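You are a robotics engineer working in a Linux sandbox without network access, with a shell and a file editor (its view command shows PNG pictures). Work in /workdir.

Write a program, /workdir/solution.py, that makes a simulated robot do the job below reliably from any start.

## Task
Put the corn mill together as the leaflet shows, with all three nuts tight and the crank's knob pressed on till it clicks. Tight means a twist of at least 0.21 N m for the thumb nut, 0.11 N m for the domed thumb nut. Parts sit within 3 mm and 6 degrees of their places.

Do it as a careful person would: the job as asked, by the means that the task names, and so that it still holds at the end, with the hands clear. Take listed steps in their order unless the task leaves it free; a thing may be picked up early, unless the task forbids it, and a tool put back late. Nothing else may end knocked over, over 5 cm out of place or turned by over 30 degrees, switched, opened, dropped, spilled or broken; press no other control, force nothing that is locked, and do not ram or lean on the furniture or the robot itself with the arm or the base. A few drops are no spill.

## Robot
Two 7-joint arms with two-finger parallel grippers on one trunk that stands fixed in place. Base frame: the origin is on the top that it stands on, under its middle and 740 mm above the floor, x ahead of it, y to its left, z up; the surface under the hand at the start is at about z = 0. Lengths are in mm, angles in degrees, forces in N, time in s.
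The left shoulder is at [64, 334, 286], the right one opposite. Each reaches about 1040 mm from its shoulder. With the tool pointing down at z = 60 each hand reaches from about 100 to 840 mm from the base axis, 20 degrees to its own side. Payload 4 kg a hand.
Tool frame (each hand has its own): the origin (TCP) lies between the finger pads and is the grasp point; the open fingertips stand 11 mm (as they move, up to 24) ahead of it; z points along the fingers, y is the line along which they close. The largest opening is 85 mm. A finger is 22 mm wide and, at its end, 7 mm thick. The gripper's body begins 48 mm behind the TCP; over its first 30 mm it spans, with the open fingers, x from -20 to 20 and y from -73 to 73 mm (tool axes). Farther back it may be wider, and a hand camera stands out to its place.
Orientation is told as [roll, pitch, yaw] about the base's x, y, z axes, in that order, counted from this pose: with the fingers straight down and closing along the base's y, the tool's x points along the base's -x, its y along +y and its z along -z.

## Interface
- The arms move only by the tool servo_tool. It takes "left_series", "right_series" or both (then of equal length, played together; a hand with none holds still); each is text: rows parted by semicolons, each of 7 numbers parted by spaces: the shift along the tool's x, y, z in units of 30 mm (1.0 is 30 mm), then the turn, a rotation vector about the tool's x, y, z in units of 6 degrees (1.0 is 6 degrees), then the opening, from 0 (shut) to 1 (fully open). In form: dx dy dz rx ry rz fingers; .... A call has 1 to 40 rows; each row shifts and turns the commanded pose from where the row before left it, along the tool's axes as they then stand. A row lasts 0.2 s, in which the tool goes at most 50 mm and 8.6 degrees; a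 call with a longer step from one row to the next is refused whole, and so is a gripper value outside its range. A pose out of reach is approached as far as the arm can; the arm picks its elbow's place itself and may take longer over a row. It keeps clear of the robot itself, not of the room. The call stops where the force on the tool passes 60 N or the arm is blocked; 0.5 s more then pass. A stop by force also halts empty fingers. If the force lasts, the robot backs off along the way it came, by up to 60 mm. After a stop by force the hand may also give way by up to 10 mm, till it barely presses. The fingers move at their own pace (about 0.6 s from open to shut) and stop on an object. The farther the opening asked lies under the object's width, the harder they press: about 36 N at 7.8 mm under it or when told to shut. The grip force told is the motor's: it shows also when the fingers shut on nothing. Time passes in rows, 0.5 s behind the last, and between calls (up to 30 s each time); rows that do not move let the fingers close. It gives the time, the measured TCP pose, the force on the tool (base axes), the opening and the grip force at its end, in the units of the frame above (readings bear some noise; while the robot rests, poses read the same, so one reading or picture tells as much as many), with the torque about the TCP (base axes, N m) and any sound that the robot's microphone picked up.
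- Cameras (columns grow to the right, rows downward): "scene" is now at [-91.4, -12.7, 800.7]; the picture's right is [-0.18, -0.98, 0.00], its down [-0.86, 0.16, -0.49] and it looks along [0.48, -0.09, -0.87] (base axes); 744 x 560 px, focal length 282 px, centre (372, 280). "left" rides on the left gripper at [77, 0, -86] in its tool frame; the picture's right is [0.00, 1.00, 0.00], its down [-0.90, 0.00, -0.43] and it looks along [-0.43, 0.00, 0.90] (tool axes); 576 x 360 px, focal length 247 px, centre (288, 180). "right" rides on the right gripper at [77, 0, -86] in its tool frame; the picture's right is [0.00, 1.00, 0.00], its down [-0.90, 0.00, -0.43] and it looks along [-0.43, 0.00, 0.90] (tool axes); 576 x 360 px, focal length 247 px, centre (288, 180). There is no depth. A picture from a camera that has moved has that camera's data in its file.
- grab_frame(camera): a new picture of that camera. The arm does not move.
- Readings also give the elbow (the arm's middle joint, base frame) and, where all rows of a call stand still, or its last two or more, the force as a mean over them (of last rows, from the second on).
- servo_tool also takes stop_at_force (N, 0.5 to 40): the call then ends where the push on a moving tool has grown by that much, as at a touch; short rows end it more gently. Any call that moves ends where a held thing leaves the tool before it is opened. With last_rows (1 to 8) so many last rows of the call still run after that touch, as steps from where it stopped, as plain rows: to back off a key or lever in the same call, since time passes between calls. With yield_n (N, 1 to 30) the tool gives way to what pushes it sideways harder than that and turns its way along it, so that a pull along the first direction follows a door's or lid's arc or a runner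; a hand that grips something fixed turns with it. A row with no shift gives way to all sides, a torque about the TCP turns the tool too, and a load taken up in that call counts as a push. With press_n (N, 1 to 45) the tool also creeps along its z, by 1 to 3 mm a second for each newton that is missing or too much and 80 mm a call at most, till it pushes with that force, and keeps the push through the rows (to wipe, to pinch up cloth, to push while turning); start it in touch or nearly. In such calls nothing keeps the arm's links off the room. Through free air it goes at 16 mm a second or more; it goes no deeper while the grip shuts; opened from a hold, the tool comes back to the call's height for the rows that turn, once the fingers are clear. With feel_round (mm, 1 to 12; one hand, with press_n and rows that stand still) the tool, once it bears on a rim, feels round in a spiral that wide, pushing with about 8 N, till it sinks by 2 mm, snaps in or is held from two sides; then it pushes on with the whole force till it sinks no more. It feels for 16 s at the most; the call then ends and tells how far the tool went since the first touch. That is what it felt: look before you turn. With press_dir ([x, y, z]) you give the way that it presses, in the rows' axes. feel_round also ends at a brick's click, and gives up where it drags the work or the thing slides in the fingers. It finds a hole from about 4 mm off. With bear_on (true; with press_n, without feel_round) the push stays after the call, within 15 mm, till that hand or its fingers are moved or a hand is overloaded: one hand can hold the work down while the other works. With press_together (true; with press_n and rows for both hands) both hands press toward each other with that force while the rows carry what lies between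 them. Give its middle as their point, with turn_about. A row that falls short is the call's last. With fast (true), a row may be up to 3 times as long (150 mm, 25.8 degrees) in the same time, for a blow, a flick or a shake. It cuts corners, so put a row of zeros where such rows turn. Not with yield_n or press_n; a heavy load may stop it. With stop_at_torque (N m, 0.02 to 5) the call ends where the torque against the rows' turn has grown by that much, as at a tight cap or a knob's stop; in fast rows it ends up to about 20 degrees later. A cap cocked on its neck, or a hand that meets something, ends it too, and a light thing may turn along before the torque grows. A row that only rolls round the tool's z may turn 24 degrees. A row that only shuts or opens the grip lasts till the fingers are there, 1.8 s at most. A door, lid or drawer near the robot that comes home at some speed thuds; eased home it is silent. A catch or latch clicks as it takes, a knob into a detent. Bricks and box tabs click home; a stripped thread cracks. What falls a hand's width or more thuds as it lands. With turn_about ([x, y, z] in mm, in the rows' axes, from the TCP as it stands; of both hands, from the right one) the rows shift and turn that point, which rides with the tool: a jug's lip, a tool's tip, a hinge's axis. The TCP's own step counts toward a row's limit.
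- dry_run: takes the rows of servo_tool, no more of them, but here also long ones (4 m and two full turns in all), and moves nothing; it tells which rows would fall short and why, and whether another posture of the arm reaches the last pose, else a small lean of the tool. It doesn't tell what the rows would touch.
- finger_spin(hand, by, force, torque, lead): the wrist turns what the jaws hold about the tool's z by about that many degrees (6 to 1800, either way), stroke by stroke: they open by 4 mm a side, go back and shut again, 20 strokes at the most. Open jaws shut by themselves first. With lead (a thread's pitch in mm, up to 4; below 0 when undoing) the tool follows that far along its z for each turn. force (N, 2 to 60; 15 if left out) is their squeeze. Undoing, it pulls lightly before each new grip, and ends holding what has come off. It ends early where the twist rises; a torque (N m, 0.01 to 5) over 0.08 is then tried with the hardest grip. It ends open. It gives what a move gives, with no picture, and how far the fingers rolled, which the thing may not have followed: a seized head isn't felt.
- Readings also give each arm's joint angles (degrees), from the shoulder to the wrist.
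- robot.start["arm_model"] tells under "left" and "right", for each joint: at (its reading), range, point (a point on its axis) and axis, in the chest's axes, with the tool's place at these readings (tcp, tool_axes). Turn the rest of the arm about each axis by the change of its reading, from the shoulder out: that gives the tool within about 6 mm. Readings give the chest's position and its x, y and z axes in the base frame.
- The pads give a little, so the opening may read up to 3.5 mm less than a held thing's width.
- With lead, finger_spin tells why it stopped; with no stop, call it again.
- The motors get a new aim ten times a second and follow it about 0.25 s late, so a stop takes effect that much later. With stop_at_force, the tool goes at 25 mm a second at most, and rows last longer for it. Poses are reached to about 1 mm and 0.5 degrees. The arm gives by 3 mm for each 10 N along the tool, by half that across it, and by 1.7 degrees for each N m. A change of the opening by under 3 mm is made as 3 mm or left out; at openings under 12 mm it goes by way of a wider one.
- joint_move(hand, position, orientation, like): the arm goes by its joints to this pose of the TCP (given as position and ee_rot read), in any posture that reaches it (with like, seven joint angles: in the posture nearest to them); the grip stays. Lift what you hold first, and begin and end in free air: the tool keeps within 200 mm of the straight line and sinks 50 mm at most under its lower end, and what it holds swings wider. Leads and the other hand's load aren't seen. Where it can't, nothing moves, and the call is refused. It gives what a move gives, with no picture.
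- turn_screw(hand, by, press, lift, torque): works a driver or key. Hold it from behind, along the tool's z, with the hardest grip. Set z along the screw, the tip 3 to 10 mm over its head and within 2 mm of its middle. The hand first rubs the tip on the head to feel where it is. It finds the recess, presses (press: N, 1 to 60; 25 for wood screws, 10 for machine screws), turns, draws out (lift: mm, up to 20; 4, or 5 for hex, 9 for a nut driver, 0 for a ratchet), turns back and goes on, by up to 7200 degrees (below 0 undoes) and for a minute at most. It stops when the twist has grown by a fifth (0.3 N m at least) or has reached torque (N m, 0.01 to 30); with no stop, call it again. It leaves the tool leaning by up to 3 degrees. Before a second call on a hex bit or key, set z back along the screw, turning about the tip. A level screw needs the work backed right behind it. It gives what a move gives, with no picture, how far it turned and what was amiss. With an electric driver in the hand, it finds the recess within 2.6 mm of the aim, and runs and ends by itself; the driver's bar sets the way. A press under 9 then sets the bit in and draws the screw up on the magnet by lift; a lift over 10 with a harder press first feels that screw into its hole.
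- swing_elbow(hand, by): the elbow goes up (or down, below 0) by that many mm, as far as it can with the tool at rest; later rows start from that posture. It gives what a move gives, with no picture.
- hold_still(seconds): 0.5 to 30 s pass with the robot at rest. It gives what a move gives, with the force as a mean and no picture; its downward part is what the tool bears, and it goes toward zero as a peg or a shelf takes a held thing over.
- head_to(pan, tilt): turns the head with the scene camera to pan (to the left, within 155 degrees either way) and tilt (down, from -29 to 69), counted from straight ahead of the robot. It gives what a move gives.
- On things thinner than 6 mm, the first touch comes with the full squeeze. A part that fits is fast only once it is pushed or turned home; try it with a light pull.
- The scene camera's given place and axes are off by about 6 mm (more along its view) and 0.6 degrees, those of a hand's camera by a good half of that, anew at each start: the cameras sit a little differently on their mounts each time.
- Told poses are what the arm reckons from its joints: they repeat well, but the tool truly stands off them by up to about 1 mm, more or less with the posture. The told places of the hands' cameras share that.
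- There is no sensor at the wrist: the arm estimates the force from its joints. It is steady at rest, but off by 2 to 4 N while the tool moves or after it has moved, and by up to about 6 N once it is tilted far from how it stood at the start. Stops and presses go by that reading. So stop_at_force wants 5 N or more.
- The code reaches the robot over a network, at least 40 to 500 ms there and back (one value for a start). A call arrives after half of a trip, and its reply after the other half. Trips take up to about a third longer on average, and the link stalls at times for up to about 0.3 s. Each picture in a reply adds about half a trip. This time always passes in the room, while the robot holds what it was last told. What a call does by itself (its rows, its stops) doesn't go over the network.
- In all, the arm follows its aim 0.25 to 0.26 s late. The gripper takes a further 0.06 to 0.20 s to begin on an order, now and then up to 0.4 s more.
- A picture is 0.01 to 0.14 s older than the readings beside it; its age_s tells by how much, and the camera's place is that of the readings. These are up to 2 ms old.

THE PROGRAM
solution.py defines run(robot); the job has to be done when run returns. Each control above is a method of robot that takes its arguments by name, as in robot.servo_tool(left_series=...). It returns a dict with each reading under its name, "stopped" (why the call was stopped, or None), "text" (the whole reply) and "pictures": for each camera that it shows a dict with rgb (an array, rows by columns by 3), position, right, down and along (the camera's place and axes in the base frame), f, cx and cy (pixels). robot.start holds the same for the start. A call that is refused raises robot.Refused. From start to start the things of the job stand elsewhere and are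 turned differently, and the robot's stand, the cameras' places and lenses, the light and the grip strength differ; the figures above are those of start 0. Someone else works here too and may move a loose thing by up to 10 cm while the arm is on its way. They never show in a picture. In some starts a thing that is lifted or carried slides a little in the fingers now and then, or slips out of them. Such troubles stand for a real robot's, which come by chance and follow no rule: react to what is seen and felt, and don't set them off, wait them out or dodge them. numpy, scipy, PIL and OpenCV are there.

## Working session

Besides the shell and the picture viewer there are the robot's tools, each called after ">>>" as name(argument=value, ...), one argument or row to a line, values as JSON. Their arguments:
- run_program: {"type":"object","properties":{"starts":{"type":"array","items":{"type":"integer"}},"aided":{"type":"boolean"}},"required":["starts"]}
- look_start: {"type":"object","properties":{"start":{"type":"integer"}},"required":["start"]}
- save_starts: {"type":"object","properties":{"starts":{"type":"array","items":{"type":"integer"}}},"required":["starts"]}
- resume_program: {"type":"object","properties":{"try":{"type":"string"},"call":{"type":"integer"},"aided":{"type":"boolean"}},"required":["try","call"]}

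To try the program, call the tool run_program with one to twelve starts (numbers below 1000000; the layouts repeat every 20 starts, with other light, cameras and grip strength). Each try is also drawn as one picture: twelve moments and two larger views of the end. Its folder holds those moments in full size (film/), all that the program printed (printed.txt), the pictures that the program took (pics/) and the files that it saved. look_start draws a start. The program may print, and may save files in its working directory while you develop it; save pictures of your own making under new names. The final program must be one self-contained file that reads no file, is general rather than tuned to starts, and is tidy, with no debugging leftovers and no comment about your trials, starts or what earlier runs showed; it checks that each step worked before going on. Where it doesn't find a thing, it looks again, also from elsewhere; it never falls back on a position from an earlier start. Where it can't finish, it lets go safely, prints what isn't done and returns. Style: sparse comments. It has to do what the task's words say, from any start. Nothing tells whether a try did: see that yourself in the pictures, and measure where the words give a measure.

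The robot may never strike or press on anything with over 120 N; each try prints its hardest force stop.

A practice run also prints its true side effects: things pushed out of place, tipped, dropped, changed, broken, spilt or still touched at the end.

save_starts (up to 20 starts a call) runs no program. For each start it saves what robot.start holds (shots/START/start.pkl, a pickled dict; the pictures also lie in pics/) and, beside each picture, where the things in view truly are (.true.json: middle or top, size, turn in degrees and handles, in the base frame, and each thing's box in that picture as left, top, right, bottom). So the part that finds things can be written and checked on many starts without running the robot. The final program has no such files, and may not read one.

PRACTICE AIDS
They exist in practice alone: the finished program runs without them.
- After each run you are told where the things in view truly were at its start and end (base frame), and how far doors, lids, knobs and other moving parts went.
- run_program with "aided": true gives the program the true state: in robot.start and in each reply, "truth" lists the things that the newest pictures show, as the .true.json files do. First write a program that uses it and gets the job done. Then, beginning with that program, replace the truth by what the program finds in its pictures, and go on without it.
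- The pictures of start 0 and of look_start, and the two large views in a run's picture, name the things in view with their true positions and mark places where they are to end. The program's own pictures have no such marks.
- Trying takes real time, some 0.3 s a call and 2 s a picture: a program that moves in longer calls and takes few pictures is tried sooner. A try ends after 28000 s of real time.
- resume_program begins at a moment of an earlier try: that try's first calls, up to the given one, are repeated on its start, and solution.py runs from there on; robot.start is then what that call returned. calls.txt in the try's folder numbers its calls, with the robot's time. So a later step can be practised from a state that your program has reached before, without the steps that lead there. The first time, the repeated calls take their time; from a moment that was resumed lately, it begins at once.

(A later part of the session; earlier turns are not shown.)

```bash
cd /workdir; wc -l src/*.py dev/*.py; du -sh runs; ls runs; cat src/a_geom.py src/b_solid.py
```

```text
    88 src/a_geom.py
   181 src/b_solid.py
    48 src/c_models.py
    99 src/d_kin.py
   283 src/e_motion.py
   102 src/f_view.py
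   103 src/g_fit.py
   276 src/h_find.py
   125 src/i_plan.py
   204 src/j_scout.py
   236 src/k_job.py
   227 src/l_steps.py
    53 dev/base.py
    13 dev/build.py
    68 dev/bundle.py
    11 dev/chk_survey.py
    21 dev/crops.py
    52 dev/data.py
    56 dev/dry.py
    22 dev/fake.py
    25 dev/grid.py
    47 dev/harness.py
    22 dev/inhand.py
    50 dev/kin.py
    23 dev/layouts.py
    13 dev/lib.py
    31 dev/logs.py
    17 dev/mont.py
    27 dev/params.py
    22 dev/refusals.py
    50 dev/run_aided.py
    21 dev/run_dev.py
    19 dev/run_scout.py
    87 dev/run_side.py
    41 dev/run_survey.py
     5 dev/show_ims.py
    20 dev/side.py
    22 dev/slides.py
    32 dev/survey_core.py
    14 dev/svy.py
    32 dev/t_boost.py
    26 dev/t_col.py
    10 dev/t_crank.py
    13 dev/t_dr.py
    28 dev/t_find.py
    13 dev/t_fit.py
    14 dev/t_ident.py
     5 dev/t_leaf.py
    12 dev/t_leaf2.py
    17 dev/t_map.py
    48 dev/t_pads.py
    16 dev/t_park.py
    25 dev/t_plan.py
    22 dev/t_table.py
     7 dev/tl.py
  3144 total
1.6G	runs
002_start10
003_start0
004_start3
005_start0
006_start15
006_start2
006_start7
006_start9
007_start10
007_start6
008_start15
008_start2
008_start7
008_start9
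009_start13
010_start10
010_start13
010_start17
010_start2
010_start5
010_start9
011_start10
011_start13
011_start2
011_start9
012_start0
012_start1
012_start11
012_start12
012_start3
012_start4
012_start5
012_start6
012_start7
012_start8
013_start0
013_start1
013_start10
013_start11
013_start12
013_start2
013_start4
013_start9
014_start0
014_start1
014_start2
014_start3
014_start6
014_start7
"""Puts the corn mill together, step by step as its leaflet shows."""
import functools
import itertools
import math

import cv2
import numpy as np
from scipy.spatial.transform import Rotation

X, Y, Z = np.eye(3)
FINGERS_DOWN = np.diag([-1.0, 1.0, -1.0])
FULL_GAP = 85.3


class Trouble(Exception):
    """A step did not work out."""


class NoWay(Trouble):
    """An arm cannot get somewhere; nothing has been touched."""


# ---------------------------------------------------------------- geometry

def first(pair):
    return pair[0]


def unit(v):
    return v / np.maximum(np.linalg.norm(v, axis=-1, keepdims=True), 1e-9)


def wrap(angle, period=360.0):
    return (angle + period / 2) % period - period / 2


def shift(x=0.0, y=0.0, z=0.0):
    T = np.eye(4)
    T[:3, 3] = x, y, z
    return T


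def turn(axis, degrees):
    T = np.eye(4)
    T[:3, :3] = Rotation.from_rotvec(np.asarray(axis) * degrees, degrees=True).as_matrix()
    return T


def pose(R, p):
    T = np.eye(4)
    T[:3, :3], T[:3, 3] = R, p
    return T


def inverse(T):
    return pose(T[:3, :3].T, -T[:3, :3].T @ T[:3, 3])


def apply(T, points):
    return np.asarray(points) @ T[:3, :3].T + T[:3, 3]


def raised(T, by):
    return shift(z=by) @ T


def heading(v):
    return math.degrees(math.atan2(v[1], v[0]))


def angle_between(a, b):
    return math.degrees(math.acos(np.clip(unit(a) @ unit(b), -1, 1)))


def rotvec(T):
    return Rotation.from_matrix(T[:3, :3]).as_rotvec(degrees=True)


def tool_pose(p, yaw, tilt=0.0):
    """Fingers down at p; yaw 0 has the camera on the -x side, and a positive tilt lowers the camera."""
    return shift(*p) @ turn(Z, yaw) @ turn(Y, -tilt) @ pose(FINGERS_DOWN, np.zeros(3))


def between(A, B, step, degrees):
    """Poses on the straight way from A to B, without A."""
    d, r = B[:3, 3] - A[:3, 3], rotvec(inverse(A) @ B)
    n = max(1, math.ceil(np.linalg.norm(d) / step), math.ceil(np.linalg.norm(r) / degrees))
    return [shift(*(d * k / n)) @ A @ turn(r, k / n) for k in range(1, n + 1)]


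# ---------------------------------------------------------------- solids
# An edge is a set of rows (point, tangent).

def segment(a, b, step):
    n = max(1, round(np.linalg.norm(b - a) / step))
    return np.hstack([a + np.outer((np.arange(n) + 0.5) / n, b - a), np.tile(unit(b - a), (n, 1))])


def circle(radius, z, step):
    a = np.linspace(0, 2 * np.pi, max(6, round(2 * np.pi * radius / step)), endpoint=False)
    return np.stack([radius * np.cos(a), radius * np.sin(a), z + 0 * a, -np.sin(a), np.cos(a), 0 * a], 1)


def moved(T, edges):
    return np.hstack([apply(T, edges[:, :3]), edges[:, 3:] @ T[:3, :3].T])


class Box:
    def __init__(self, xs, ys, zs, look=None, T=np.eye(4)):
        spans = np.array([xs, ys, zs], float)
        self.T, self.half = T @ shift(*spans.mean(1)), np.abs(spans[:, 1] - spans[:, 0]) / 2
        self.back, self.look = inverse(self.T), look

    def distance(self, points):
        d = np.abs(apply(self.back, points)) - self.half
        return np.linalg.norm(np.maximum(d, 0), axis=-1) + np.minimum(d.max(-1), 0)

    def edges(self, eye, step):
        corners = np.array(list(itertools.product((-1, 1), repeat=3)))
        return moved(self.T, np.vstack([segment(a * self.half, b * self.half, step)
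                                        for a, b in itertools.combinations(corners, 2) if np.sum(a != b) == 1]))

    def skin(self, step):
        ticks = [np.linspace(-h, h, max(3, math.ceil(2 * h / step) + 1)) for h in self.half]
        points = np.stack(np.meshgrid(*ticks), -1).reshape(-1, 3)
        return apply(self.T, points[np.any(np.abs(points) == self.half, 1)])


class Lathe:
    """A body of revolution about z; its section is given counterclockwise as (radius, height)."""
    STEP, PAD = 0.25, 12.0

    def __init__(self, section, look=None, T=np.eye(4)):
        self.section, self.look, self.T, self.back = np.array(section, float), look, T, inverse(T)
        self.sides = list(zip(self.section, np.roll(self.section, -1, 0)))
        self.low = np.array([0.0, self.section[:, 1].min() - self.PAD])
        self.high = self.section.max(0) + self.PAD

    def field(self):
        ticks = [np.arange(a, b + self.STEP, self.STEP) for a, b in zip(self.low, self.high)]
        grid = np.stack(np.meshgrid(*ticks, indexing='ij'), -1)
        nearest, inside = np.full(grid.shape[:2], np.inf), np.zeros(grid.shape[:2], bool)
        for a, b in self.sides:
            if a[0] == b[0] == 0:
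                continue
            t = np.clip((grid - a) @ (b - a) / ((b - a) @ (b - a)), 0, 1)
            nearest = np.minimum(nearest, np.linalg.norm(grid - a - t[..., None] * (b - a), axis=-1))
            if a[1] != b[1]:
                crossing = a[0] + (grid[..., 1] - a[1]) * (b[0] - a[0]) / (b[1] - a[1])
                inside ^= ((a[1] > grid[..., 1]) != (b[1] > grid[..., 1])) & (grid[..., 0] < crossing)
        return np.where(inside, -nearest, nearest)

    def distance(self, points):
        p = apply(self.back, points)
        rz = np.stack([np.hypot(p[..., 0], p[..., 1]), p[..., 2]], -1)
        near = np.clip(rz, self.low, self.high)
        i = np.rint((near - self.low) / self.STEP).astype(int)
        return self.field[i[..., 0], i[..., 1]] + np.linalg.norm(rz - near, axis=-1) * 0.9

    def edges(self, eye, step):
        """Sharp rims, and the outline as seen from the eye."""
        eye = apply(self.back, eye)
        off, azimuth = math.hypot(*eye[:2]), math.atan2(eye[1], eye[0])
        normals = [unit(np.array([b[1] - a[1], a[0] - b[0]])) for a, b in self.sides]
        found = []
        for (a, b), n, before in zip(self.sides, normals, np.roll(normals, 1, 0)):
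            if a[0] > 0:
                rim = circle(a[0], a[1], step)
                to_eye = np.stack([rim[:, :2] @ eye[:2] / a[0] - a[0], eye[2] - rim[:, 2]], 1)
                found.append(rim[(n @ before < 0.65) | ((to_eye @ n > 0) != (to_eye @ before > 0))])
            level = n[0] * a[0] - n[1] * (eye[2] - a[1])
            if n[0] > 0 and abs(level) < n[0] * off:
                for angle in azimuth + np.array([-1, 1]) * math.acos(level / (n[0] * off)):
                    ends = [np.array([r * math.cos(angle), r * math.sin(angle), z]) for r, z in (a, b)]
                    found.append(segment(*ends, step))
        return moved(self.T, np.vstack(found))

    def skin(self, step):
        rings = [circle(r, z, step)[:, :3] for a, b in self.sides if a[0] + b[0] > 0
                 for r, z in np.linspace(a, b, math.ceil(np.linalg.norm(b - a) / step), endpoint=False) if r > 0]
        return apply(self.T, np.vstack(rings))


def tube(outer, inner, low, high, look=None, T=np.eye(4)):
    return Lathe([(inner, low), (outer, low), (outer, high), (inner, high)], look, T)


class Model:
    """A thing's shape. Holes are (x, y, z, radius) of rims on its top; period is its symmetry about z, 0 if round."""

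    def __init__(self, name, *solids, holes=(), period=0):
        self.name, self.solids, self.holes, self.period = name, solids, holes, period
        self.look = solids[0].look

    def hull(self):
        points = np.vstack([solid.skin(7.0) for solid in self.solids])
        points = points[self.distance(points) > -0.3]
        return points[np.unique(np.rint(points / 5), axis=0, return_index=True)[1]]

    def middle(self):
        return (self.hull.min(0) + self.hull.max(0)) / 2 * ([1, 1, 1] if self.period else Z)

    def radius(self):
        return np.linalg.norm(self.hull - self.middle, axis=1).max()

    def distance(self, points):
        return functools.reduce(np.minimum, [solid.distance(points) for solid in self.solids])

    def edges(self, eye, step):
        edges = np.vstack([solid.edges(eye, step) for solid in self.solids if solid.look]
                          + [moved(shift(x, y), circle(r, z, step)) for x, y, z, r in self.holes])
        return edges[self.distance(edges[:, :3]) > -0.3]

    def hides(self, points, eye, slack=0.3):
        """Which of the points it hides from the eye."""
        rays, length = unit(eye - points), np.linalg.norm(eye - points, axis=1)
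        along = np.sum((self.middle - points) * rays, 1)
        room = self.radius ** 2 - np.sum((self.middle - points) ** 2, 1) + along ** 2
        half = np.sqrt(np.maximum(room, 0))
        t, end = np.maximum(along - half, 0.6), np.minimum(along + half, length)
        hidden, open_ = np.zeros(len(points), bool), np.flatnonzero(t < end)
        while len(open_):
            d = self.distance(points[open_] + rays[open_] * t[open_, None])
            hidden[open_] = d < -slack
            t[open_] += np.maximum(d + slack, 0.8 + 0.015 * t[open_])
            open_ = open_[~hidden[open_] & (t[open_] < end[open_])]
        return hidden


class Thing:
    """A thing in the room. It may ride on a base: another thing, or the arm that holds it."""

    def __init__(self, model, T, base=None, lost=False):
        self.model, self.name, self.own, self.base, self.lost = model, model.name, T, base, lost

    @property
    def root(self):
        return self.base.root if isinstance(self.base, Thing) else self

    @property
    def T(self):
        return self.base.T @ self.own if self.base else self.own

    @T.setter
    def T(self, T):
        self.own = inverse(self.base.T) @ T if self.base else T

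    @property
    def centre(self):
        return apply(self.T, self.model.middle)

    @property
    def hull(self):
        return apply(self.T, self.model.hull)

    def ride_on(self, base):
        T, self.base = self.T, base
        self.T = T

    def distance(self, points):
        return self.model.distance(apply(inverse(self.T), points))

    def hides(self, points, eye, slack=0.3):
        back = inverse(self.T)
        return self.model.hides(apply(back, points), apply(back, eye), slack)
```

```bash
cd /workdir; cat src/c_models.py src/d_kin.py
```

```text
# ---------------------------------------------------------------- the parts, each upright on z = 0
# Rims are drawn at the middle of their bevels.

POST_X, PIN_X = 88.0, 80.0
CASE = Model(
    'case',
    Box((-101.8, 101.8), (-59.8, 59.8), (51.8, 73.6), 'brown'), Box((-107.6, 107.6), (-67.6, 67.6), (0.5, 6.5), 'grey'),
    Box((-101.8, -41), (-59.8, 59.8), (6.5, 51.8), 'brown'), Box((41, 101.8), (-59.8, 59.8), (6.5, 51.8), 'brown'),
    Box((-41, 41), (-59.8, 59.8), (6.5, 11.8), 'brown'), Box((-41, 41), (50, 59.8), (11.8, 51.8), 'brown'),
    tube(34, 28.5, 73.6, 80.7, 'grey'), tube(10, 5.1, 73.6, 79.8, 'brass'),
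    *[tube(3.9, 0, 73.6, 176, 'grey', shift(x)) for x in (-POST_X, POST_X)], period=360)
DRAWER = Model(
    'drawer',
    Box((-45.6, 45.6), (-46.3, -38.7), (0.5, 43.4), 'wood'), Box((-35.2, 35.2), (-38.7, 60.6), (0.2, 4.6), 'wood'),
    Box((-40, -35.2), (-38.7, 64), (0.2, 36.2), 'wood'), Box((35.2, 40), (-38.7, 64), (0.2, 36.2), 'wood'),
    Box((-35.2, 35.2), (60.6, 65.4), (0.2, 34.3), 'wood'),
    tube(8.7, 0, 53, 64.7, 'brass', shift(z=23.5) @ turn(X, 90)), period=360)
RING_BURR = Model('ring burr', Lathe([(23.3, 0.5), (27.7, 0.5), (27.7, 24.8), (26.8, 25.7), (23.3, 25.7)], 'grey'))
HOLDER = Model('spindle holder', Box((-26.9, 26.9), (-26.9, 26.9), (0.3, 27.6), 'wood'), period=90)
SPINDLE = Model(
    'spindle', Lathe([(0, 0.3), (4.9, 0.3), (4.9, 20), (8.9, 20), (8.9, 22.7), (4.9, 22.7), (4.9, 129.8), (3.3, 129.8),
                      (3.3, 141), (2.7, 141), (2.7, 151.5), (0, 151.5)], 'grey'), period=90)
CONE_BURR = Model('cone burr', Lathe([(5.6, 0.5), (18.7, 0.5), (18.7, 3.3), (10.4, 20), (10.4, 31.8), (5.6, 31.8)], 'grey'))
HOPPER = Model('hopper', Lathe([(28.5, 0.5), (33, 0.5), (33, 10.8), (52.8, 39.6), (52.8, 55.8), (49.8, 55.8), (49.8, 42),
                                (24.4, 10.4), (24.4, 7), (28.5, 7)], 'red'))
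SLEEVE = Model('sleeve', tube(9.9, 4.8, 0.5, 76, 'grey'))
BRIDGE = Model('bridge', Box((-104.7, 104.7), (-15.8, 15.8), (0.5, 11.6), 'grey'),
               holes=[(-POST_X, 0, 11.6, 5.2), (0, 0, 11.6, 10.1), (POST_X, 0, 11.6, 5.2)], period=180)
BUSH = Model('bush', Lathe([(5.4, 0.5), (8.9, 0.5), (8.9, 12.4), (13.4, 12.4), (13.4, 23.2), (5.4, 23.2)], 'brass'))
THUMB_NUT = Model('thumb nut', Lathe([(4.5, 0.5), (9.3, 0.5), (9.3, 3.5), (14.6, 3.5), (14.6, 14.3), (4.5, 14.3)], 'brass'))
SETTING_RING = Model('setting ring', tube(16.8, 5, 0.5, 15.2, 'cream'))
CRANK = Model('crank', tube(11.9, 0, 0.5, 11.3, 'grey'), tube(10.9, 0, 0.5, 11.3, 'grey', shift(PIN_X)),
              Box((9.5, PIN_X - 8.3), (-6.7, 6.7), (0.5, 11), 'grey'), tube(3.9, 0, 11.3, 31.5, 'grey', shift(PIN_X)),
              Box((-3.5, 3.5), (-3.5, 3.5), (11.2, 11.3), 'grey'), period=360)
DOMED_NUT = Model('domed nut', Lathe([(0, 0.5), (12.4, 0.5), (12.4, 9.8), (11, 13.5), (8.2, 16.7), (4, 18.6), (0, 19)],
                                     'grey'))
KNOB = Model('knob', Lathe([(4.5, 0), (12.3, 0), (12.8, 21.6), (16.1, 28.2), (16.1, 37.4), (13.4, 41.1), (5.4, 44.8),
                            (0, 44.8), (0, 21), (4.5, 21)], 'wood'))
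LEANING = shift(y=-96) @ turn(X, -27)
LEAFLET = Model('leaflet', Box((-210, 210), (0, 3), (0, 297), 'grey', LEANING),
                Box((-207, 207), (3, 140), (3, 294), None, LEANING), period=360)

MAST = Model('mast', tube(50, 0, 0, 90), Box((-115, 68), (-28, 28), (85, 110)),
             tube(24, 0, 0, 690, T=shift(z=100) @ turn(Y, -14.2)), Box((-200, -112), (-65, 65), (745, 880)))
PEDESTAL = tube(50, 0, 0, 290)
COARSE_HAND = np.array([[0, 0, -10, 60], [0, 0, -70, 80], [20, 0, -140, 80]], float)


# ---------------------------------------------------------------- the arm's shape

def fingertip(gap):
    """How far the fingertips stand ahead of the TCP at this opening."""
    return math.sqrt(57.5 ** 2 - (gap / 2 - 5.7) ** 2) - 33.0


def beads(a, b, radius, count):
    return [[*p, radius] for p in np.linspace(a, b, count)]


def hand_spheres(gap):
    """The gripper as spheres (x, y, z, radius) in the tool frame."""
    y, tip, share = gap / 2, fingertip(gap), gap / FULL_GAP
    spheres = []
    for s in (-1, 1):
        for x in (-7.5, 0, 7.5):
            spheres += beads((x, s * (y + 3.7), tip - 3.7), (x, s * (y + 3.7), tip - 34), 3.9, 6)
            spheres += beads((x, s * (y + 10), tip - 10), (x, s * (y + 10), tip - 34), 4.5, 4)
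        for x in (-9, 9):
            spheres += beads((x, s * (y + 20), tip - 47), (x, s * (55 + 9 * share), -63 - 22 * share), 10, 6)
            spheres += beads((x, s * (y + 9), tip - 43), (x, s * 13, -76), 10, 5)
        spheres += [[0, s * 28, -78, 22], [77, s * 8, -95, 20]]
        spheres += beads((60, s * 10, -165), (60, s * 32, -165), 24, 2)
    spheres += [[0, 0, -68, 21], [50, 0, -112, 10]] + beads((0, 0, -118), (0, 0, -178), 43, 3)
    return np.array(spheres)


class Chain:
    """Kinematics of one arm, from the model that the robot tells."""
    LINKS = ((1, 2, 2, 62), (2, 3, 3, 58), (3, 3, 1, 68), (3, 4, 4, 52), (4, 5, 2, 50), (5, 6, 3, 48))

    def __init__(self, model, chest):
        self.zero, self.limits = np.array(model['at']), np.array(model['range'])
        self.points, self.axes = np.array(model['point']) + chest, unit(np.array(model['axis']))
        self.cross = [np.cross(a, -np.eye(3)) for a in self.axes]
        self.tool = pose(Rotation.from_matrix(np.array(model['tool_axes']).T).as_matrix(),
                         np.array(model['tcp']) + chest)
        T, points, axes = self.forward(np.zeros(7))
        self.shoulder = np.array([*points[0, :2], points[1, 2]])
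        self.upper, self.fore, self.hand = np.diff([points[1, 2], points[3, 2], points[5, 2], T[2, 3]])
        self.signs = np.sign(axes.sum(1))

    def forward(self, q):
        """Tool pose, joint points and joint axes, for one posture or a stack of them."""
        a = np.radians(np.asarray(q) - self.zero)[..., None, None]
        R, t = np.eye(3), np.zeros(3)
        points, axes = np.empty((2, *a.shape[:-2], 3))
        for i, K in enumerate(self.cross):
            points[..., i, :], axes[..., i, :] = R @ self.points[i] + t, R @ self.axes[i]
            R = R @ (np.eye(3) + np.sin(a[..., i, :, :]) * K + (1 - np.cos(a[..., i, :, :])) * (K @ K))
            t = points[..., i, :] - R @ self.points[i]
        T = np.zeros((*a.shape[:-3], 4, 4))
        T[..., :3, :3], T[..., :3, 3], T[..., 3, 3] = R @ self.tool[:3, :3], R @ self.tool[:3, 3] + t, 1
        return T, points, axes

    def refine(self, T, q):
        """The posture near q that reaches T with the third joint unchanged."""
        q, free = np.array(q, float), [0, 1, 3, 4, 5, 6]
        for _ in range(20):
            now, points, axes = self.forward(q)
            error = np.r_[T[:3, 3] - now[:3, 3], 300 * np.radians(rotvec(T @ inverse(now)))]
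            if np.linalg.norm(error) < 0.3:
                return q
            J = np.vstack([np.cross(axes, now[:3, 3] - points).T, 300 * axes.T])[:, free]
            step = np.degrees(np.linalg.solve(J.T @ J + 25 * np.eye(6), J.T @ error))
            q[free] += step * min(1, 25 / np.abs(step).max())
        return None

    def posture(self, T):
        """The elbow-up posture for a tool pose, or None."""
        reach = T[:3, 3] - self.hand * T[:3, 2] - self.shoulder
        d, u, f = np.linalg.norm(reach), self.upper, self.fore
        if not 240 < d < u + f - 2:
            return None
        bend = math.degrees(math.acos((d * d - u * u - f * f) / (2 * u * f)))
        lean = angle_between(reach, Z) - math.degrees(math.acos((u * u + d * d - f * f) / (2 * u * d)))
        q = np.array([heading(reach), lean, 0, bend, 0, 0, 0]) * self.signs
        W = self.forward(q)[0][:3, :3].T @ T[:3, :3]
        q[4:] = np.array([heading(-W[:, 2]), angle_between(W[:, 2], Z), -heading(W[2])]) * self.signs[4:]
        q = self.refine(T, q)
        return q if q is not None and self.slack(q) > 0 else None

    def slack(self, q):
        """Degrees left to the nearest joint limit, less a reserve."""
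        return np.minimum(q - self.limits[:, 0], self.limits[:, 1] - q).min() - 2.0

    def spheres(self, qs, hand):
        """Centres (postures, spheres, 3) and radii of the links, then of the given tool-frame spheres."""
        T, points, _ = self.forward(np.atleast_2d(qs))
        centres, radii = [], []
        for a, b, count, radius in self.LINKS:
            for t in np.arange(count) / count:
                centres.append(points[:, a] * (1 - t) + points[:, b] * t)
                radii.append(radius)
        in_hand = np.einsum('nij,sj->nsi', T[:, :3, :3], hand[:, :3]) + T[:, None, :3, 3]
        return np.concatenate([np.stack(centres, 1), in_hand], 1), np.r_[radii, hand[:, 3]]
```

```bash
cd /workdir; cat src/e_motion.py
```

```text
# ---------------------------------------------------------------- room and motion

def load_spheres(model, in_hand):
    return np.c_[apply(in_hand, model.hull), np.full(len(model.hull), 1.5)]


class Room:
    """The table with its two walls, and everything that stands on it."""
    HALF = np.array([400.0, 600.0])

    def __init__(self):
        self.table, self.inventory, self.arms, self.mast = None, [], [], Thing(MAST, np.eye(4))
        self.floor = 290.0  # the arms travel above this, as things not yet found may be that tall

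    @property
    def things(self):
        """The things whose places are known."""
        return [thing for thing in self.inventory if not thing.root.lost]

    @property
    def loose(self):
        return [thing for thing in self.things if thing.base is None and thing.model not in (CASE, HOLDER, LEAFLET)]

    def the(self, model):
        return next(thing for thing in self.inventory if thing.model is model)

    def wall_distance(self, points):
        p = apply(inverse(self.table), points)
        return np.minimum(self.HALF[0] - p[..., 0], self.HALF[1] + p[..., 1])

    def edge_distance(self, points):
        return (self.HALF - np.abs(apply(inverse(self.table), points)[..., :2])).min(-1)

    def fixed_distance(self, points):
        """Distance to the mast and to the arms' pedestals."""
        d = MAST.distance(points)
        for arm in self.arms:
            d = np.minimum(d, PEDESTAL.distance(points - arm.chain.shoulder * [1, 1, 0]))
        return d

    def look(self, arm=None):
        """A new picture from that arm's camera, or from the head's."""
        name = arm.name if arm else 'scene'
        picture = self.arms[0].robot.grab_frame(camera=name)['pictures'][name]
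        return self.view(picture, arm)

    def view(self, picture, arm=None):
        view = View(picture)
        if arm:
            view.tool, view.T = arm.T, arm.T @ arm.camera
        parts = [a.chain.spheres(a.q, hand_spheres(a.gap)) for a in self.arms]
        centres, radii = np.vstack([c[0] for c, _ in parts]), np.concatenate([r for _, r in parts]) + 1.2
        ahead = np.linalg.norm(centres - view.eye, axis=1) > radii + 20
        view.arm, view.spheres = arm, (centres[ahead], radii[ahead])
        return view

    def clearance(self, arm, qs, hand, ignore=(), other=True):
        """Free space round the hand at each posture. The links and the robot itself get extra room."""
        centres, radii = arm.chain.spheres(qs, hand)
        links = len(radii) - len(hand)
        radii[:links] += 5
        d = np.minimum(self.wall_distance(centres) - 10, self.fixed_distance(centres) - 12)
        d[:, :3] = np.inf
        d[:, 3:links] = np.minimum(d[:, 3:links], centres[:, 3:links, 2])
        for thing in self.things:
            if thing not in ignore and thing is not arm.load:
                near = np.linalg.norm(centres - thing.centre, axis=-1) < thing.model.radius + radii + 60
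                if near.any():
                    d[near] = np.minimum(d[near], thing.distance(centres[near]))
        free = (d - radii).min(1)
        pairs = [(centres[:, links:], radii[links:], centres[:, :5], radii[:5] - 8)]
        if other:
            pairs.append((centres, radii + 10, *arm.twin.chain.spheres(arm.twin.q, arm.twin.bulk())))
        for a, ra, b, rb in pairs:
            free = np.minimum(free, (np.linalg.norm(a[:, :, None] - b[:, None], axis=-1) - ra[:, None] - rb).min((1, 2)))
        return np.minimum(free, 60.0)


class Arm:
    PARK = np.array([0.0, -22.0, 0.0, 100.0, 0.0, 102.0, 0.0])
    HIGH = (5, 85), (-5, 95), (15, 60), (-22, 100), (-10, 80)

    def __init__(self, robot, name, room):
        self.robot, self.name, self.room = robot, name, room
        self.chain = Chain(robot.start['arm_model'][name], np.array(robot.start['chest position']))
        self.load, self.grip, self.opening, self.busy = None, None, 1.0, False
        self.read(robot.start)
        self.aim, self.lens = self.T, View(robot.start['pictures'][name])
        self.camera = inverse(self.T) @ self.lens.T
        room.arms.append(self)

    @property
    def twin(self):
        return self.room.arms[self is self.room.arms[0]]

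    def read(self, reply):
        def get(key):
            return np.array(reply[f'{self.name}_{key}'], float)
        self.reply = reply
        R = Rotation.from_euler('xyz', get('ee_rot'), degrees=True).as_matrix() @ FINGERS_DOWN
        self.T, self.q, self.gap = pose(R, get('position')), get('joint angles'), float(get('finger_gap'))
        self.force, self.torque = get('contact_force'), get('wrist_torque')
        self.squeeze = float(get('finger_force'))

    def call(self, tool, **arguments):
        try:
            reply = getattr(self.robot, tool)(**arguments)
        except self.robot.Refused as refusal:
            raise NoWay(f'the {self.name} arm refuses: {refusal}') from refusal
        for arm in self.room.arms:
            arm.read(reply)
        for arm in self.room.arms:
            if arm.load and (arm.gap < arm.grip.width - 3.5 or arm is self and 'left the tool' in (reply['stopped'] or '')):
                thing, arm.load, arm.aim = arm.load, None, arm.T
                thing.ride_on(None)
                thing.lost = True
                raise Trouble(f'the {thing.name} slipped out of the fingers')
        return reply

    def rest(self, seconds=0.5):
        return self.call('hold_still', seconds=seconds)

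    def spheres(self):
        hand = hand_spheres(self.gap)
        if self.load is None:
            return hand
        return np.vstack([hand, load_spheres(self.load.model, self.load.own)])

    def bulk(self):
        """The hand and its load as the other arm has to reckon with them."""
        if self.busy:
            return hand_spheres(self.gap)[::2]
        if self.load is None:
            return COARSE_HAND
        return np.vstack([COARSE_HAND, [*apply(self.load.own, self.load.model.middle), self.load.model.radius]])

    def rows(self, poses):
        rows, last = [], self.aim
        for T in poses:
            step = inverse(last) @ T
            rows.append(' '.join(f'{v:.5f}' for v in [*step[:3, 3] / 30, *rotvec(step) / 6, self.opening]))
            last = T
        return '; '.join(rows)

    def play(self, poses, **options):
        """Runs the tool through the poses; tells why it stopped, or None."""
        for i in range(0, len(poses), 40):
            chunk = poses[i:i + 40]
            reply = self.call('servo_tool', **{f'{self.name}_series': self.rows(chunk)}, **options)
            self.aim = chunk[-1]
            if reply['stopped'] or 'press_n' in options:
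                self.aim = self.T
            if reply['stopped']:
                return reply['stopped']
        return None

    def line(self, *goals, step=40.0, degrees=8.0, **options):
        poses = [self.aim]
        for goal in goals:
            poses += between(poses[-1], goal, step, degrees)
        return self.play(poses[1:], **options)

    def go(self, *goals, **options):
        """As line, where nothing should be in the way."""
        stopped = self.line(*goals, **options)
        if stopped:
            raise Trouble(f'the {self.name} arm was stopped: {stopped}')

    def press(self, force, poses, **options):
        """Runs through the poses while pushing down; gives what the robot tells."""
        self.play(poses, press_n=force, press_dir=(-self.T[2, :3]).tolist(), **options)
        return self.reply['text']

    def fingers(self, gap):
        self.opening = float(np.clip(gap / FULL_GAP, 0, 1))
        return self.play([self.aim])

    def joint_way_is_free(self, a, b, hand, margin):
        n = 2 + int(np.abs(b - a).max() / 3)
        qs = np.linspace(a, b, n)
        centres, radii = self.chain.spheres(qs[[0, -1]], hand)
        floor = min(self.room.floor, (centres[..., 2] - radii)[:, 3:].min() - 3)
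        centres, radii = self.chain.spheres(qs, hand)
        if (centres[..., 2] - radii)[:, 3:].min() < floor:
            return False
        free = self.room.clearance(self, qs, hand)
        ramp = np.abs(qs - a).max(1) * 0.7, np.abs(qs - b).max(1) * 0.7
        return bool(np.all(free >= np.minimum(margin, np.minimum(free[0] + ramp[0], free[-1] + ramp[1]) - 1)))

    def joint_way(self, goal, margin=20.0):
        """Postures that lead to the goal without touching anything, or None."""
        hand = self.spheres()

        def free(a, b):
            return self.joint_way_is_free(a, b, hand, margin)
        if free(self.q, goal):
            return [goal]
        vias = [np.array([self.q[0] + share * (goal[0] - self.q[0]), lean, 0, bend, 0, 180 - lean - bend, q7])
                for share in (0.0, 0.5, 1.0) for lean, bend in self.HIGH for q7 in {self.q[6], goal[6]}]
        vias = [v for v, room in zip(vias, self.room.clearance(self, np.array(vias), hand))
                if room > margin and self.chain.slack(v) > 0]
        outs, ins = [v for v in vias if free(self.q, v)], [v for v in vias if free(v, goal)]
        ways = [[a, goal] if a is b else [a, b, goal] for a in outs for b in ins]
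        ways.sort(key=lambda way: np.abs(np.diff([self.q, *way], axis=0)).max(1).sum() + 30 * len(way))
        return next((w for w in ways if len(w) == 2 or free(w[0], w[1])), None) or self.sampled_way(goal, free, margin)

    def sampled_way(self, goal, free, margin):
        """Grows a tree of free steps from either end till the two meet."""
        random, hand = np.random.default_rng(0), self.spheres()
        trees = [[[self.q]], [[goal]]]
        low, high = np.minimum(self.q, goal) - 50, np.maximum(self.q, goal) + 50
        for k in range(1500):
            target = np.clip(random.uniform(low, high), *(self.chain.limits + [8, -8]).T)
            branch = min(trees[k % 2], key=lambda way: np.abs(way[-1] - target).max())
            q = branch[-1] + (target - branch[-1]) * min(1, 35 / np.abs(target - branch[-1]).max())
            centres, radii = self.chain.spheres(q, hand)
            if (centres[0, :, 2] - radii).min() < 150 or self.room.clearance(self, q, hand)[0] < margin:
                continue
            if not free(branch[-1], q):
                continue
            trees[k % 2].append(branch + [q])
            other = min(trees[1 - k % 2], key=lambda way: np.abs(way[-1] - q).max())
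            if free(q, other[-1]):
                rest, way = (branch + [q] + other[::-1])[::1 - 2 * (k % 2)], [self.q]
                while len(rest) > 1:
                    rest = rest[next(i for i in range(len(rest) - 1, 0, -1) if i == 1 or free(rest[0], rest[i])):]
                    way.append(rest[0])
                return way[1:]
        return None

    def joint_step(self, q, T=None, depth=0):
        T = self.chain.forward(q)[0] if T is None else T
        angles = Rotation.from_matrix(T[:3, :3] @ FINGERS_DOWN).as_euler('xyz', degrees=True)
        try:
            reply = self.call('joint_move', hand=self.name, position=T[:3, 3].tolist(), orientation=angles.tolist(),
                              like=q.tolist())
        except NoWay:
            if depth == 2:
                raise
            self.joint_step((self.q + q) / 2, None, depth + 1)
            return self.joint_step(q, T, depth + 1)
        self.aim = self.T if reply['stopped'] else T
        return reply['stopped']

    def follow(self, way, T=None):
        for via in way:
            stopped = self.joint_step(via, T if via is way[-1] else None)
            if stopped:
                raise Trouble(f'the {self.name} arm was stopped: {stopped}')

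    def gap_to_twin(self, qs, twin_q, hand=None):
        a, ra = self.chain.spheres(qs, self.bulk() if hand is None else hand)
        b, rb = self.twin.chain.spheres(twin_q, self.twin.bulk() if hand is None else hand)
        return (np.linalg.norm(a[:, :, None] - b[:, None], axis=-1) - ra[:, None] - rb).min()

    def park(self, away_from=None):
        """Draws the arm in, turned so that it leaves room for these postures of the other arm."""
        goals = [np.r_[swing, self.PARK[1:6], np.clip(self.q[6], -120, 120)] for swing in range(-120, 121, 30)]

        def cost(goal):
            free = 100 if away_from is None else self.twin.gap_to_twin(away_from, goal)
            return max(100 - free, 0) + abs(goal[0]) / 10
        for goal in sorted(goals, key=cost):
            if np.abs(goal - self.q)[:6].max() < 12:
                return
            way = self.joint_way(goal) if self.room.clearance(self, goal, self.spheres())[0] > 25 else None
            if way:
                return self.follow(way)

    def travel(self, T, then=()):
        """Takes the tool to T through free air. The other arm leaves room, also for the tool poses that follow."""
        qs = [self.chain.posture(P) for P in (T, *then)]
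        if qs[0] is None:
            raise NoWay(f'the {self.name} arm does not reach there')
        needed = np.vstack([np.linspace(self.q, qs[0], 8)[1:], *[q for q in qs if q is not None]])
        if not self.twin.busy and self.gap_to_twin(needed, self.twin.q) < 60:
            self.twin.park(needed)
        way = self.joint_way(qs[0])
        if way is None:
            raise NoWay(f'the {self.name} arm has no free way')
        self.follow(way, T)
```

```bash
cd /workdir; cat src/f_view.py src/g_fit.py
```

```text
# ---------------------------------------------------------------- pictures

def sureness(contrast):
    squared = np.maximum(contrast, 0) ** 2
    return squared / (squared + 0.014 ** 2)


class View:
    """A picture with its camera. Spheres (centres, radii) stand for the arms where they block the sight."""
    DIRECTIONS, SCALE = circle(1, 0, np.pi / 12)[:12, :2], 50000

    def __init__(self, picture):
        self.rgb, self.spheres, self.masks = picture['rgb'], None, None
        self.f, self.centre = picture['f'], np.array([picture['cx'], picture['cy']]) - 0.5
        axes = np.array([picture['right'], picture['down'], picture['along']]).T
        self.T = pose(Rotation.from_matrix(axes).as_matrix(), picture['position'])
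        self.size = np.array(self.rgb.shape[1::-1])

    @property
    def eye(self):
        return self.T[:3, 3]

    def shows(self, points, things=(), border=4):
        pixels = self.project(points)
        shown = np.all((pixels > border) & (pixels < self.size - 1 - border), 1) & ((points - self.eye) @ self.T[:3, 2] > 20)
        for some in np.array_split(np.flatnonzero(shown), len(points) // 2000 + 1) if self.spheres else ():
            centres, radii, rays = self.spheres[0] - self.eye, self.spheres[1], points[some] - self.eye
            towards = unit(rays) @ centres.T
            along = np.clip(towards, 0, np.linalg.norm(rays, axis=1)[:, None])
            shown[some] = np.all(np.sum(centres ** 2, 1) + along * (along - 2 * towards) > radii ** 2, 1)
        for thing in things:
            shown[shown] = ~thing.hides(points[shown], self.eye, -1.0)
        return shown

    def soft(self, blur):
        return cv2.GaussianBlur(self.rgb.astype(np.float32), (0, 0), blur)

    def unblocked(self, things, z):
        """For every third pixel, whether its sight reaches that level."""
        ground = self.on_level(self.pixels()[::3, ::3], z)
        return self.shows(ground.reshape(-1, 3), things, -1).reshape(ground.shape[:2])

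    def full_size(self, picture):
        return cv2.resize(picture.astype(np.float32), tuple(self.size.tolist()))

    def contrast(self):
        """Relative contrast across each of the directions, in units of 1 / SCALE."""
        soft, log = self.soft(0.7), np.log(self.soft(0.9) + 15)
        tint = (log[..., 0] + log[..., 2]) / 2 - log[..., 1]
        tint = 0.45 * np.tanh((tint - np.percentile(tint, 25)) / 0.15)  # steel differs from the table only by this
        light = (cv2.GaussianBlur(soft.mean(2), (0, 0), 5)[..., None] + 30) * 3 ** 0.5
        gx, gy = [np.dstack([cv2.Sobel(soft, -1, *d) / light, cv2.Sobel(tint, -1, *d)]) / 8 for d in ((1, 0), (0, 1))]
        xx, xy, yy = [np.sum(a * b, 2) for a, b in ((gx, gx), (gx, gy), (gy, gy))]
        across = [np.sqrt(np.abs(xx * c * c + 2 * xy * c * s + yy * s * s)) for c, s in self.DIRECTIONS.tolist()]
        return np.array([np.clip((a - 0.8 * across[i - 6]) * self.SCALE, 0, 65535) for i, a in enumerate(across)], np.uint16)

    def ridges(self):
        """How surely a sharp edge lies at each pixel (0 to 255), for each direction."""
        ridges = []
        for counts, direction in zip(self.contrast, self.DIRECTIONS):
            contrast = counts.astype(np.float32) / self.SCALE
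            near, far = [[cv2.warpAffine(contrast, np.c_[np.eye(2), s * by * direction], contrast.shape[::-1])
                          for s in (-1, 1)] for by in (1, 3)]
            ridge = sureness(contrast - np.minimum(*far)) * (contrast >= np.maximum(*near))
            ridges.append((255 * np.maximum(ridge, 0.6 * cv2.dilate(ridge, np.ones((3, 3))))).astype(np.uint8))
        return np.array(ridges)

    def direction(self, normals):
        count = len(self.DIRECTIONS)
        return np.rint(np.arctan2(normals[..., 1], normals[..., 0]) / np.pi * count).astype(int) % count

    def project(self, points):
        p = (points - self.T[:3, 3]) @ self.T[:3, :3]
        return self.centre + self.f * p[..., :2] / np.maximum(p[..., 2:], 1.0)

    def on_level(self, pixels, z=0.0):
        rays = np.concatenate([(pixels - self.centre) / self.f, np.ones_like(pixels[..., :1])], -1) @ self.T[:3, :3].T
        return self.T[:3, 3] + rays * ((z - self.T[2, 3]) / np.minimum(rays[..., 2], -1e-3))[..., None]

    def pixels(self):
        return np.stack(np.meshgrid(np.arange(self.size[0]), np.arange(self.size[1])), -1).astype(float)


def find_table(view):
    """The table's frame: x towards the back wall, -y towards the side wall."""
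    log = np.log(view.soft(1.5) + 4)
    over_red, over_both = log[..., 1] - log[..., 0], log[..., 1] - (log[..., 0] + log[..., 2]) / 2
    ground = view.on_level(view.pixels())
    ahead = (np.abs(ground[..., 0] - 250) < 200) & (np.abs(ground[..., 1]) < 300)
    green = (over_both > 0.6 * np.median(over_both[ahead])) & (over_red > np.median(over_red[ahead]) - 0.12)
    green &= np.linalg.norm(ground[..., :2], axis=-1) < 1300
    green = cv2.morphologyEx(green.astype(np.uint8), cv2.MORPH_OPEN, np.ones((5, 5)))
    _, labels, stats, _ = cv2.connectedComponentsWithStats(green)
    green = (green > 0) & (stats[labels, cv2.CC_STAT_AREA] > 300)
    middle, sides, angle = cv2.minAreaRect(ground[green][:, :2].astype(np.float32))
    if np.abs(np.sort(sides) / 2 - Room.HALF).max() > 40:
        return None
    return shift(*middle) @ turn(Z, wrap(angle + 90 * (sides[0] > sides[1]), 180))


class Outline:
    """Those edges of a thing that a view should show."""

    def __init__(self, view, thing, others=(), spacing=2.5, edges=None):
        self.view, self.thing, self.edges, self.share = view, thing, edges, 1.0
        if edges is None:
            eye = apply(inverse(thing.T), view.eye)
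            edges = thing.model.edges(eye, spacing * np.linalg.norm(eye - thing.model.middle) / view.f)
            edges = edges[~thing.model.hides(edges[:, :3], eye)]
            self.edges = edges[view.shows(apply(thing.T, edges[:, :3]), [o for o in others if o is not thing])]
            self.share = len(self.edges) / max(len(edges), 1)

    def pixels(self, T=None):
        T = self.thing.T if T is None else T
        return self.view.project(self.edges[:, :3] @ np.swapaxes(T[..., :3, :3], -1, -2) + T[..., None, :3, 3])

    def normals(self, T=None):
        T = self.thing.T if T is None else T
        along = self.view.project(apply(T, self.edges[:, :3] + 0.1 * self.edges[:, 3:])) - self.pixels(T)
        return unit(along[:, ::-1] * [1, -1])

    def match(self, reach):
        """For each point the picture's nearest clear edge: its pixel, the normal, and how sure it is."""
        pixels, normals, (width, height) = self.pixels(), self.normals(), self.view.size
        offsets = np.arange(-round(4 * reach) - 6, round(4 * reach) + 7) / 2
        probes = np.clip(pixels[:, None] + offsets[:, None] * normals[:, None], 1, [width - 2, height - 2])
        probes[..., 1] += self.view.direction(normals)[:, None] * height
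        c = cv2.remap(self.view.contrast.reshape(-1, width), probes.astype(np.float32), None, cv2.INTER_CUBIC) / View.SCALE
        before, here, after = c[:, 5:-7], c[:, 6:-6], c[:, 7:-5]
        sure = sureness(here - np.minimum(c[:, :-12], c[:, 12:])) * ((here > before) & (here >= after))
        peaks = offsets[6:-6] + 0.25 * (after - before) / np.maximum(2 * here - before - after, 1e-6)
        best = np.arange(len(c)), np.argmax(sure * np.abs(here) ** 0.25 * np.exp(-0.5 * (offsets[6:-6] / reach) ** 2), 1)
        return pixels + np.clip(peaks[best], -2 * reach, 2 * reach)[:, None] * normals, normals, sure[best]

    def score(self):
        """The share of the edges that the picture bears out."""
        if len(self.edges) < 8:
            return 0.0
        targets, _, sure = self.match(1.0)
        return float(np.mean(sure * np.exp(-np.sum((targets - self.pixels()) ** 2, 1) / (2 * 0.7 ** 2))))

    def rough_scores(self, T, shifts):
        """Scores of the pose T under many small shifts."""
        poses = np.tile(T, (len(shifts), 1, 1))
        poses[:, :3, 3] += shifts
        u, v = np.clip(np.rint(self.pixels(poses)).astype(int), 0, self.view.size - 1).transpose(2, 0, 1)
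        return self.view.ridges[self.view.direction(self.normals(T)), v, u].mean(1) / 255


def adjust(outlines, place, spread, reaches=(2.5, 1.5, 1.0, 0.7)):
    """Finds the numbers, of the given spread about 0, with which place() lays the outlines on the pictures."""
    outlines, spread = [o for o in outlines if len(o.edges)], np.asarray(spread, float)
    x = np.zeros(len(spread))
    for reach in reaches if outlines else ():
        place(x)
        targets, normals, sure = map(np.concatenate, zip(*[o.match(reach) for o in outlines]))

        def misses(values):
            place(values)
            return np.sum((np.vstack([o.pixels() for o in outlines]) - targets) * normals, 1)
        miss = misses(x)
        J = np.stack([(misses(x + step) - miss) * 100 for step in np.eye(len(x)) / 100], 1)
        step = np.zeros(len(x))
        for _ in range(4):
            weighted = J.T * sure / (1 + ((miss + J @ step) / (0.6 * reach)) ** 2)
            step = -np.linalg.solve(weighted @ J + np.diag(spread ** -2.0), weighted @ miss + x / spread ** 2)
        x += step
    place(x)
    return x


def twist(values):
    """A shift and a turn from six numbers."""
    return shift(*values[:3]) @ turn(values[3:], 1)


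def pad_edges():
    """The edges of the wide open finger pads that their camera sees, in the tool frame."""
    far, near, face, seam, back, root, tip = -9.9, 9.6, 42.25, 45.05, 50.35, -24.9, 9.9
    lines = np.array([[(far, face, root), (far, face, tip)], [(far, face, tip), (near, face, tip)],
                      [(near, face, tip), (near, back, tip)], [(near, seam, root), (near, seam, tip)],
                      [(near, back, root), (near, back, tip)], [(near, seam, root), (near, back, root)]])
    return np.vstack([segment(0.85 * a + 0.15 * b, 0.15 * a + 0.85 * b, 1.0)
                      for side in (-1, 1) for a, b in lines * [1, side, 1]])


def calibrate(arm, views):
    """Finds how the camera sits on the hand from its own open fingers; tells how well they fit."""
    outlines = [Outline(view, Thing(MAST, view.tool), edges=pad_edges()) for view in views]
    told, across = arm.camera, np.arange(-10, 10.1, 0.5)
    shifts = np.array(list(itertools.product(across, across, range(-18, 19, 2))))

    def place(values):
        arm.camera = told @ twist(values + rough)
        for view in views:
            view.T = view.tool @ arm.camera
    rough = np.zeros(6)
    place(rough)
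    rough[:3] = shifts[np.argmax(sum(o.rough_scores(o.thing.T, -shifts @ o.view.T[:3, :3].T) for o in outlines))]
    adjust(outlines, place, [3, 3, 5, 0.2, 0.2, 0.3], (2, 1.5, 1, 1, 0.7))
    return np.mean([o.score() for o in outlines])
```

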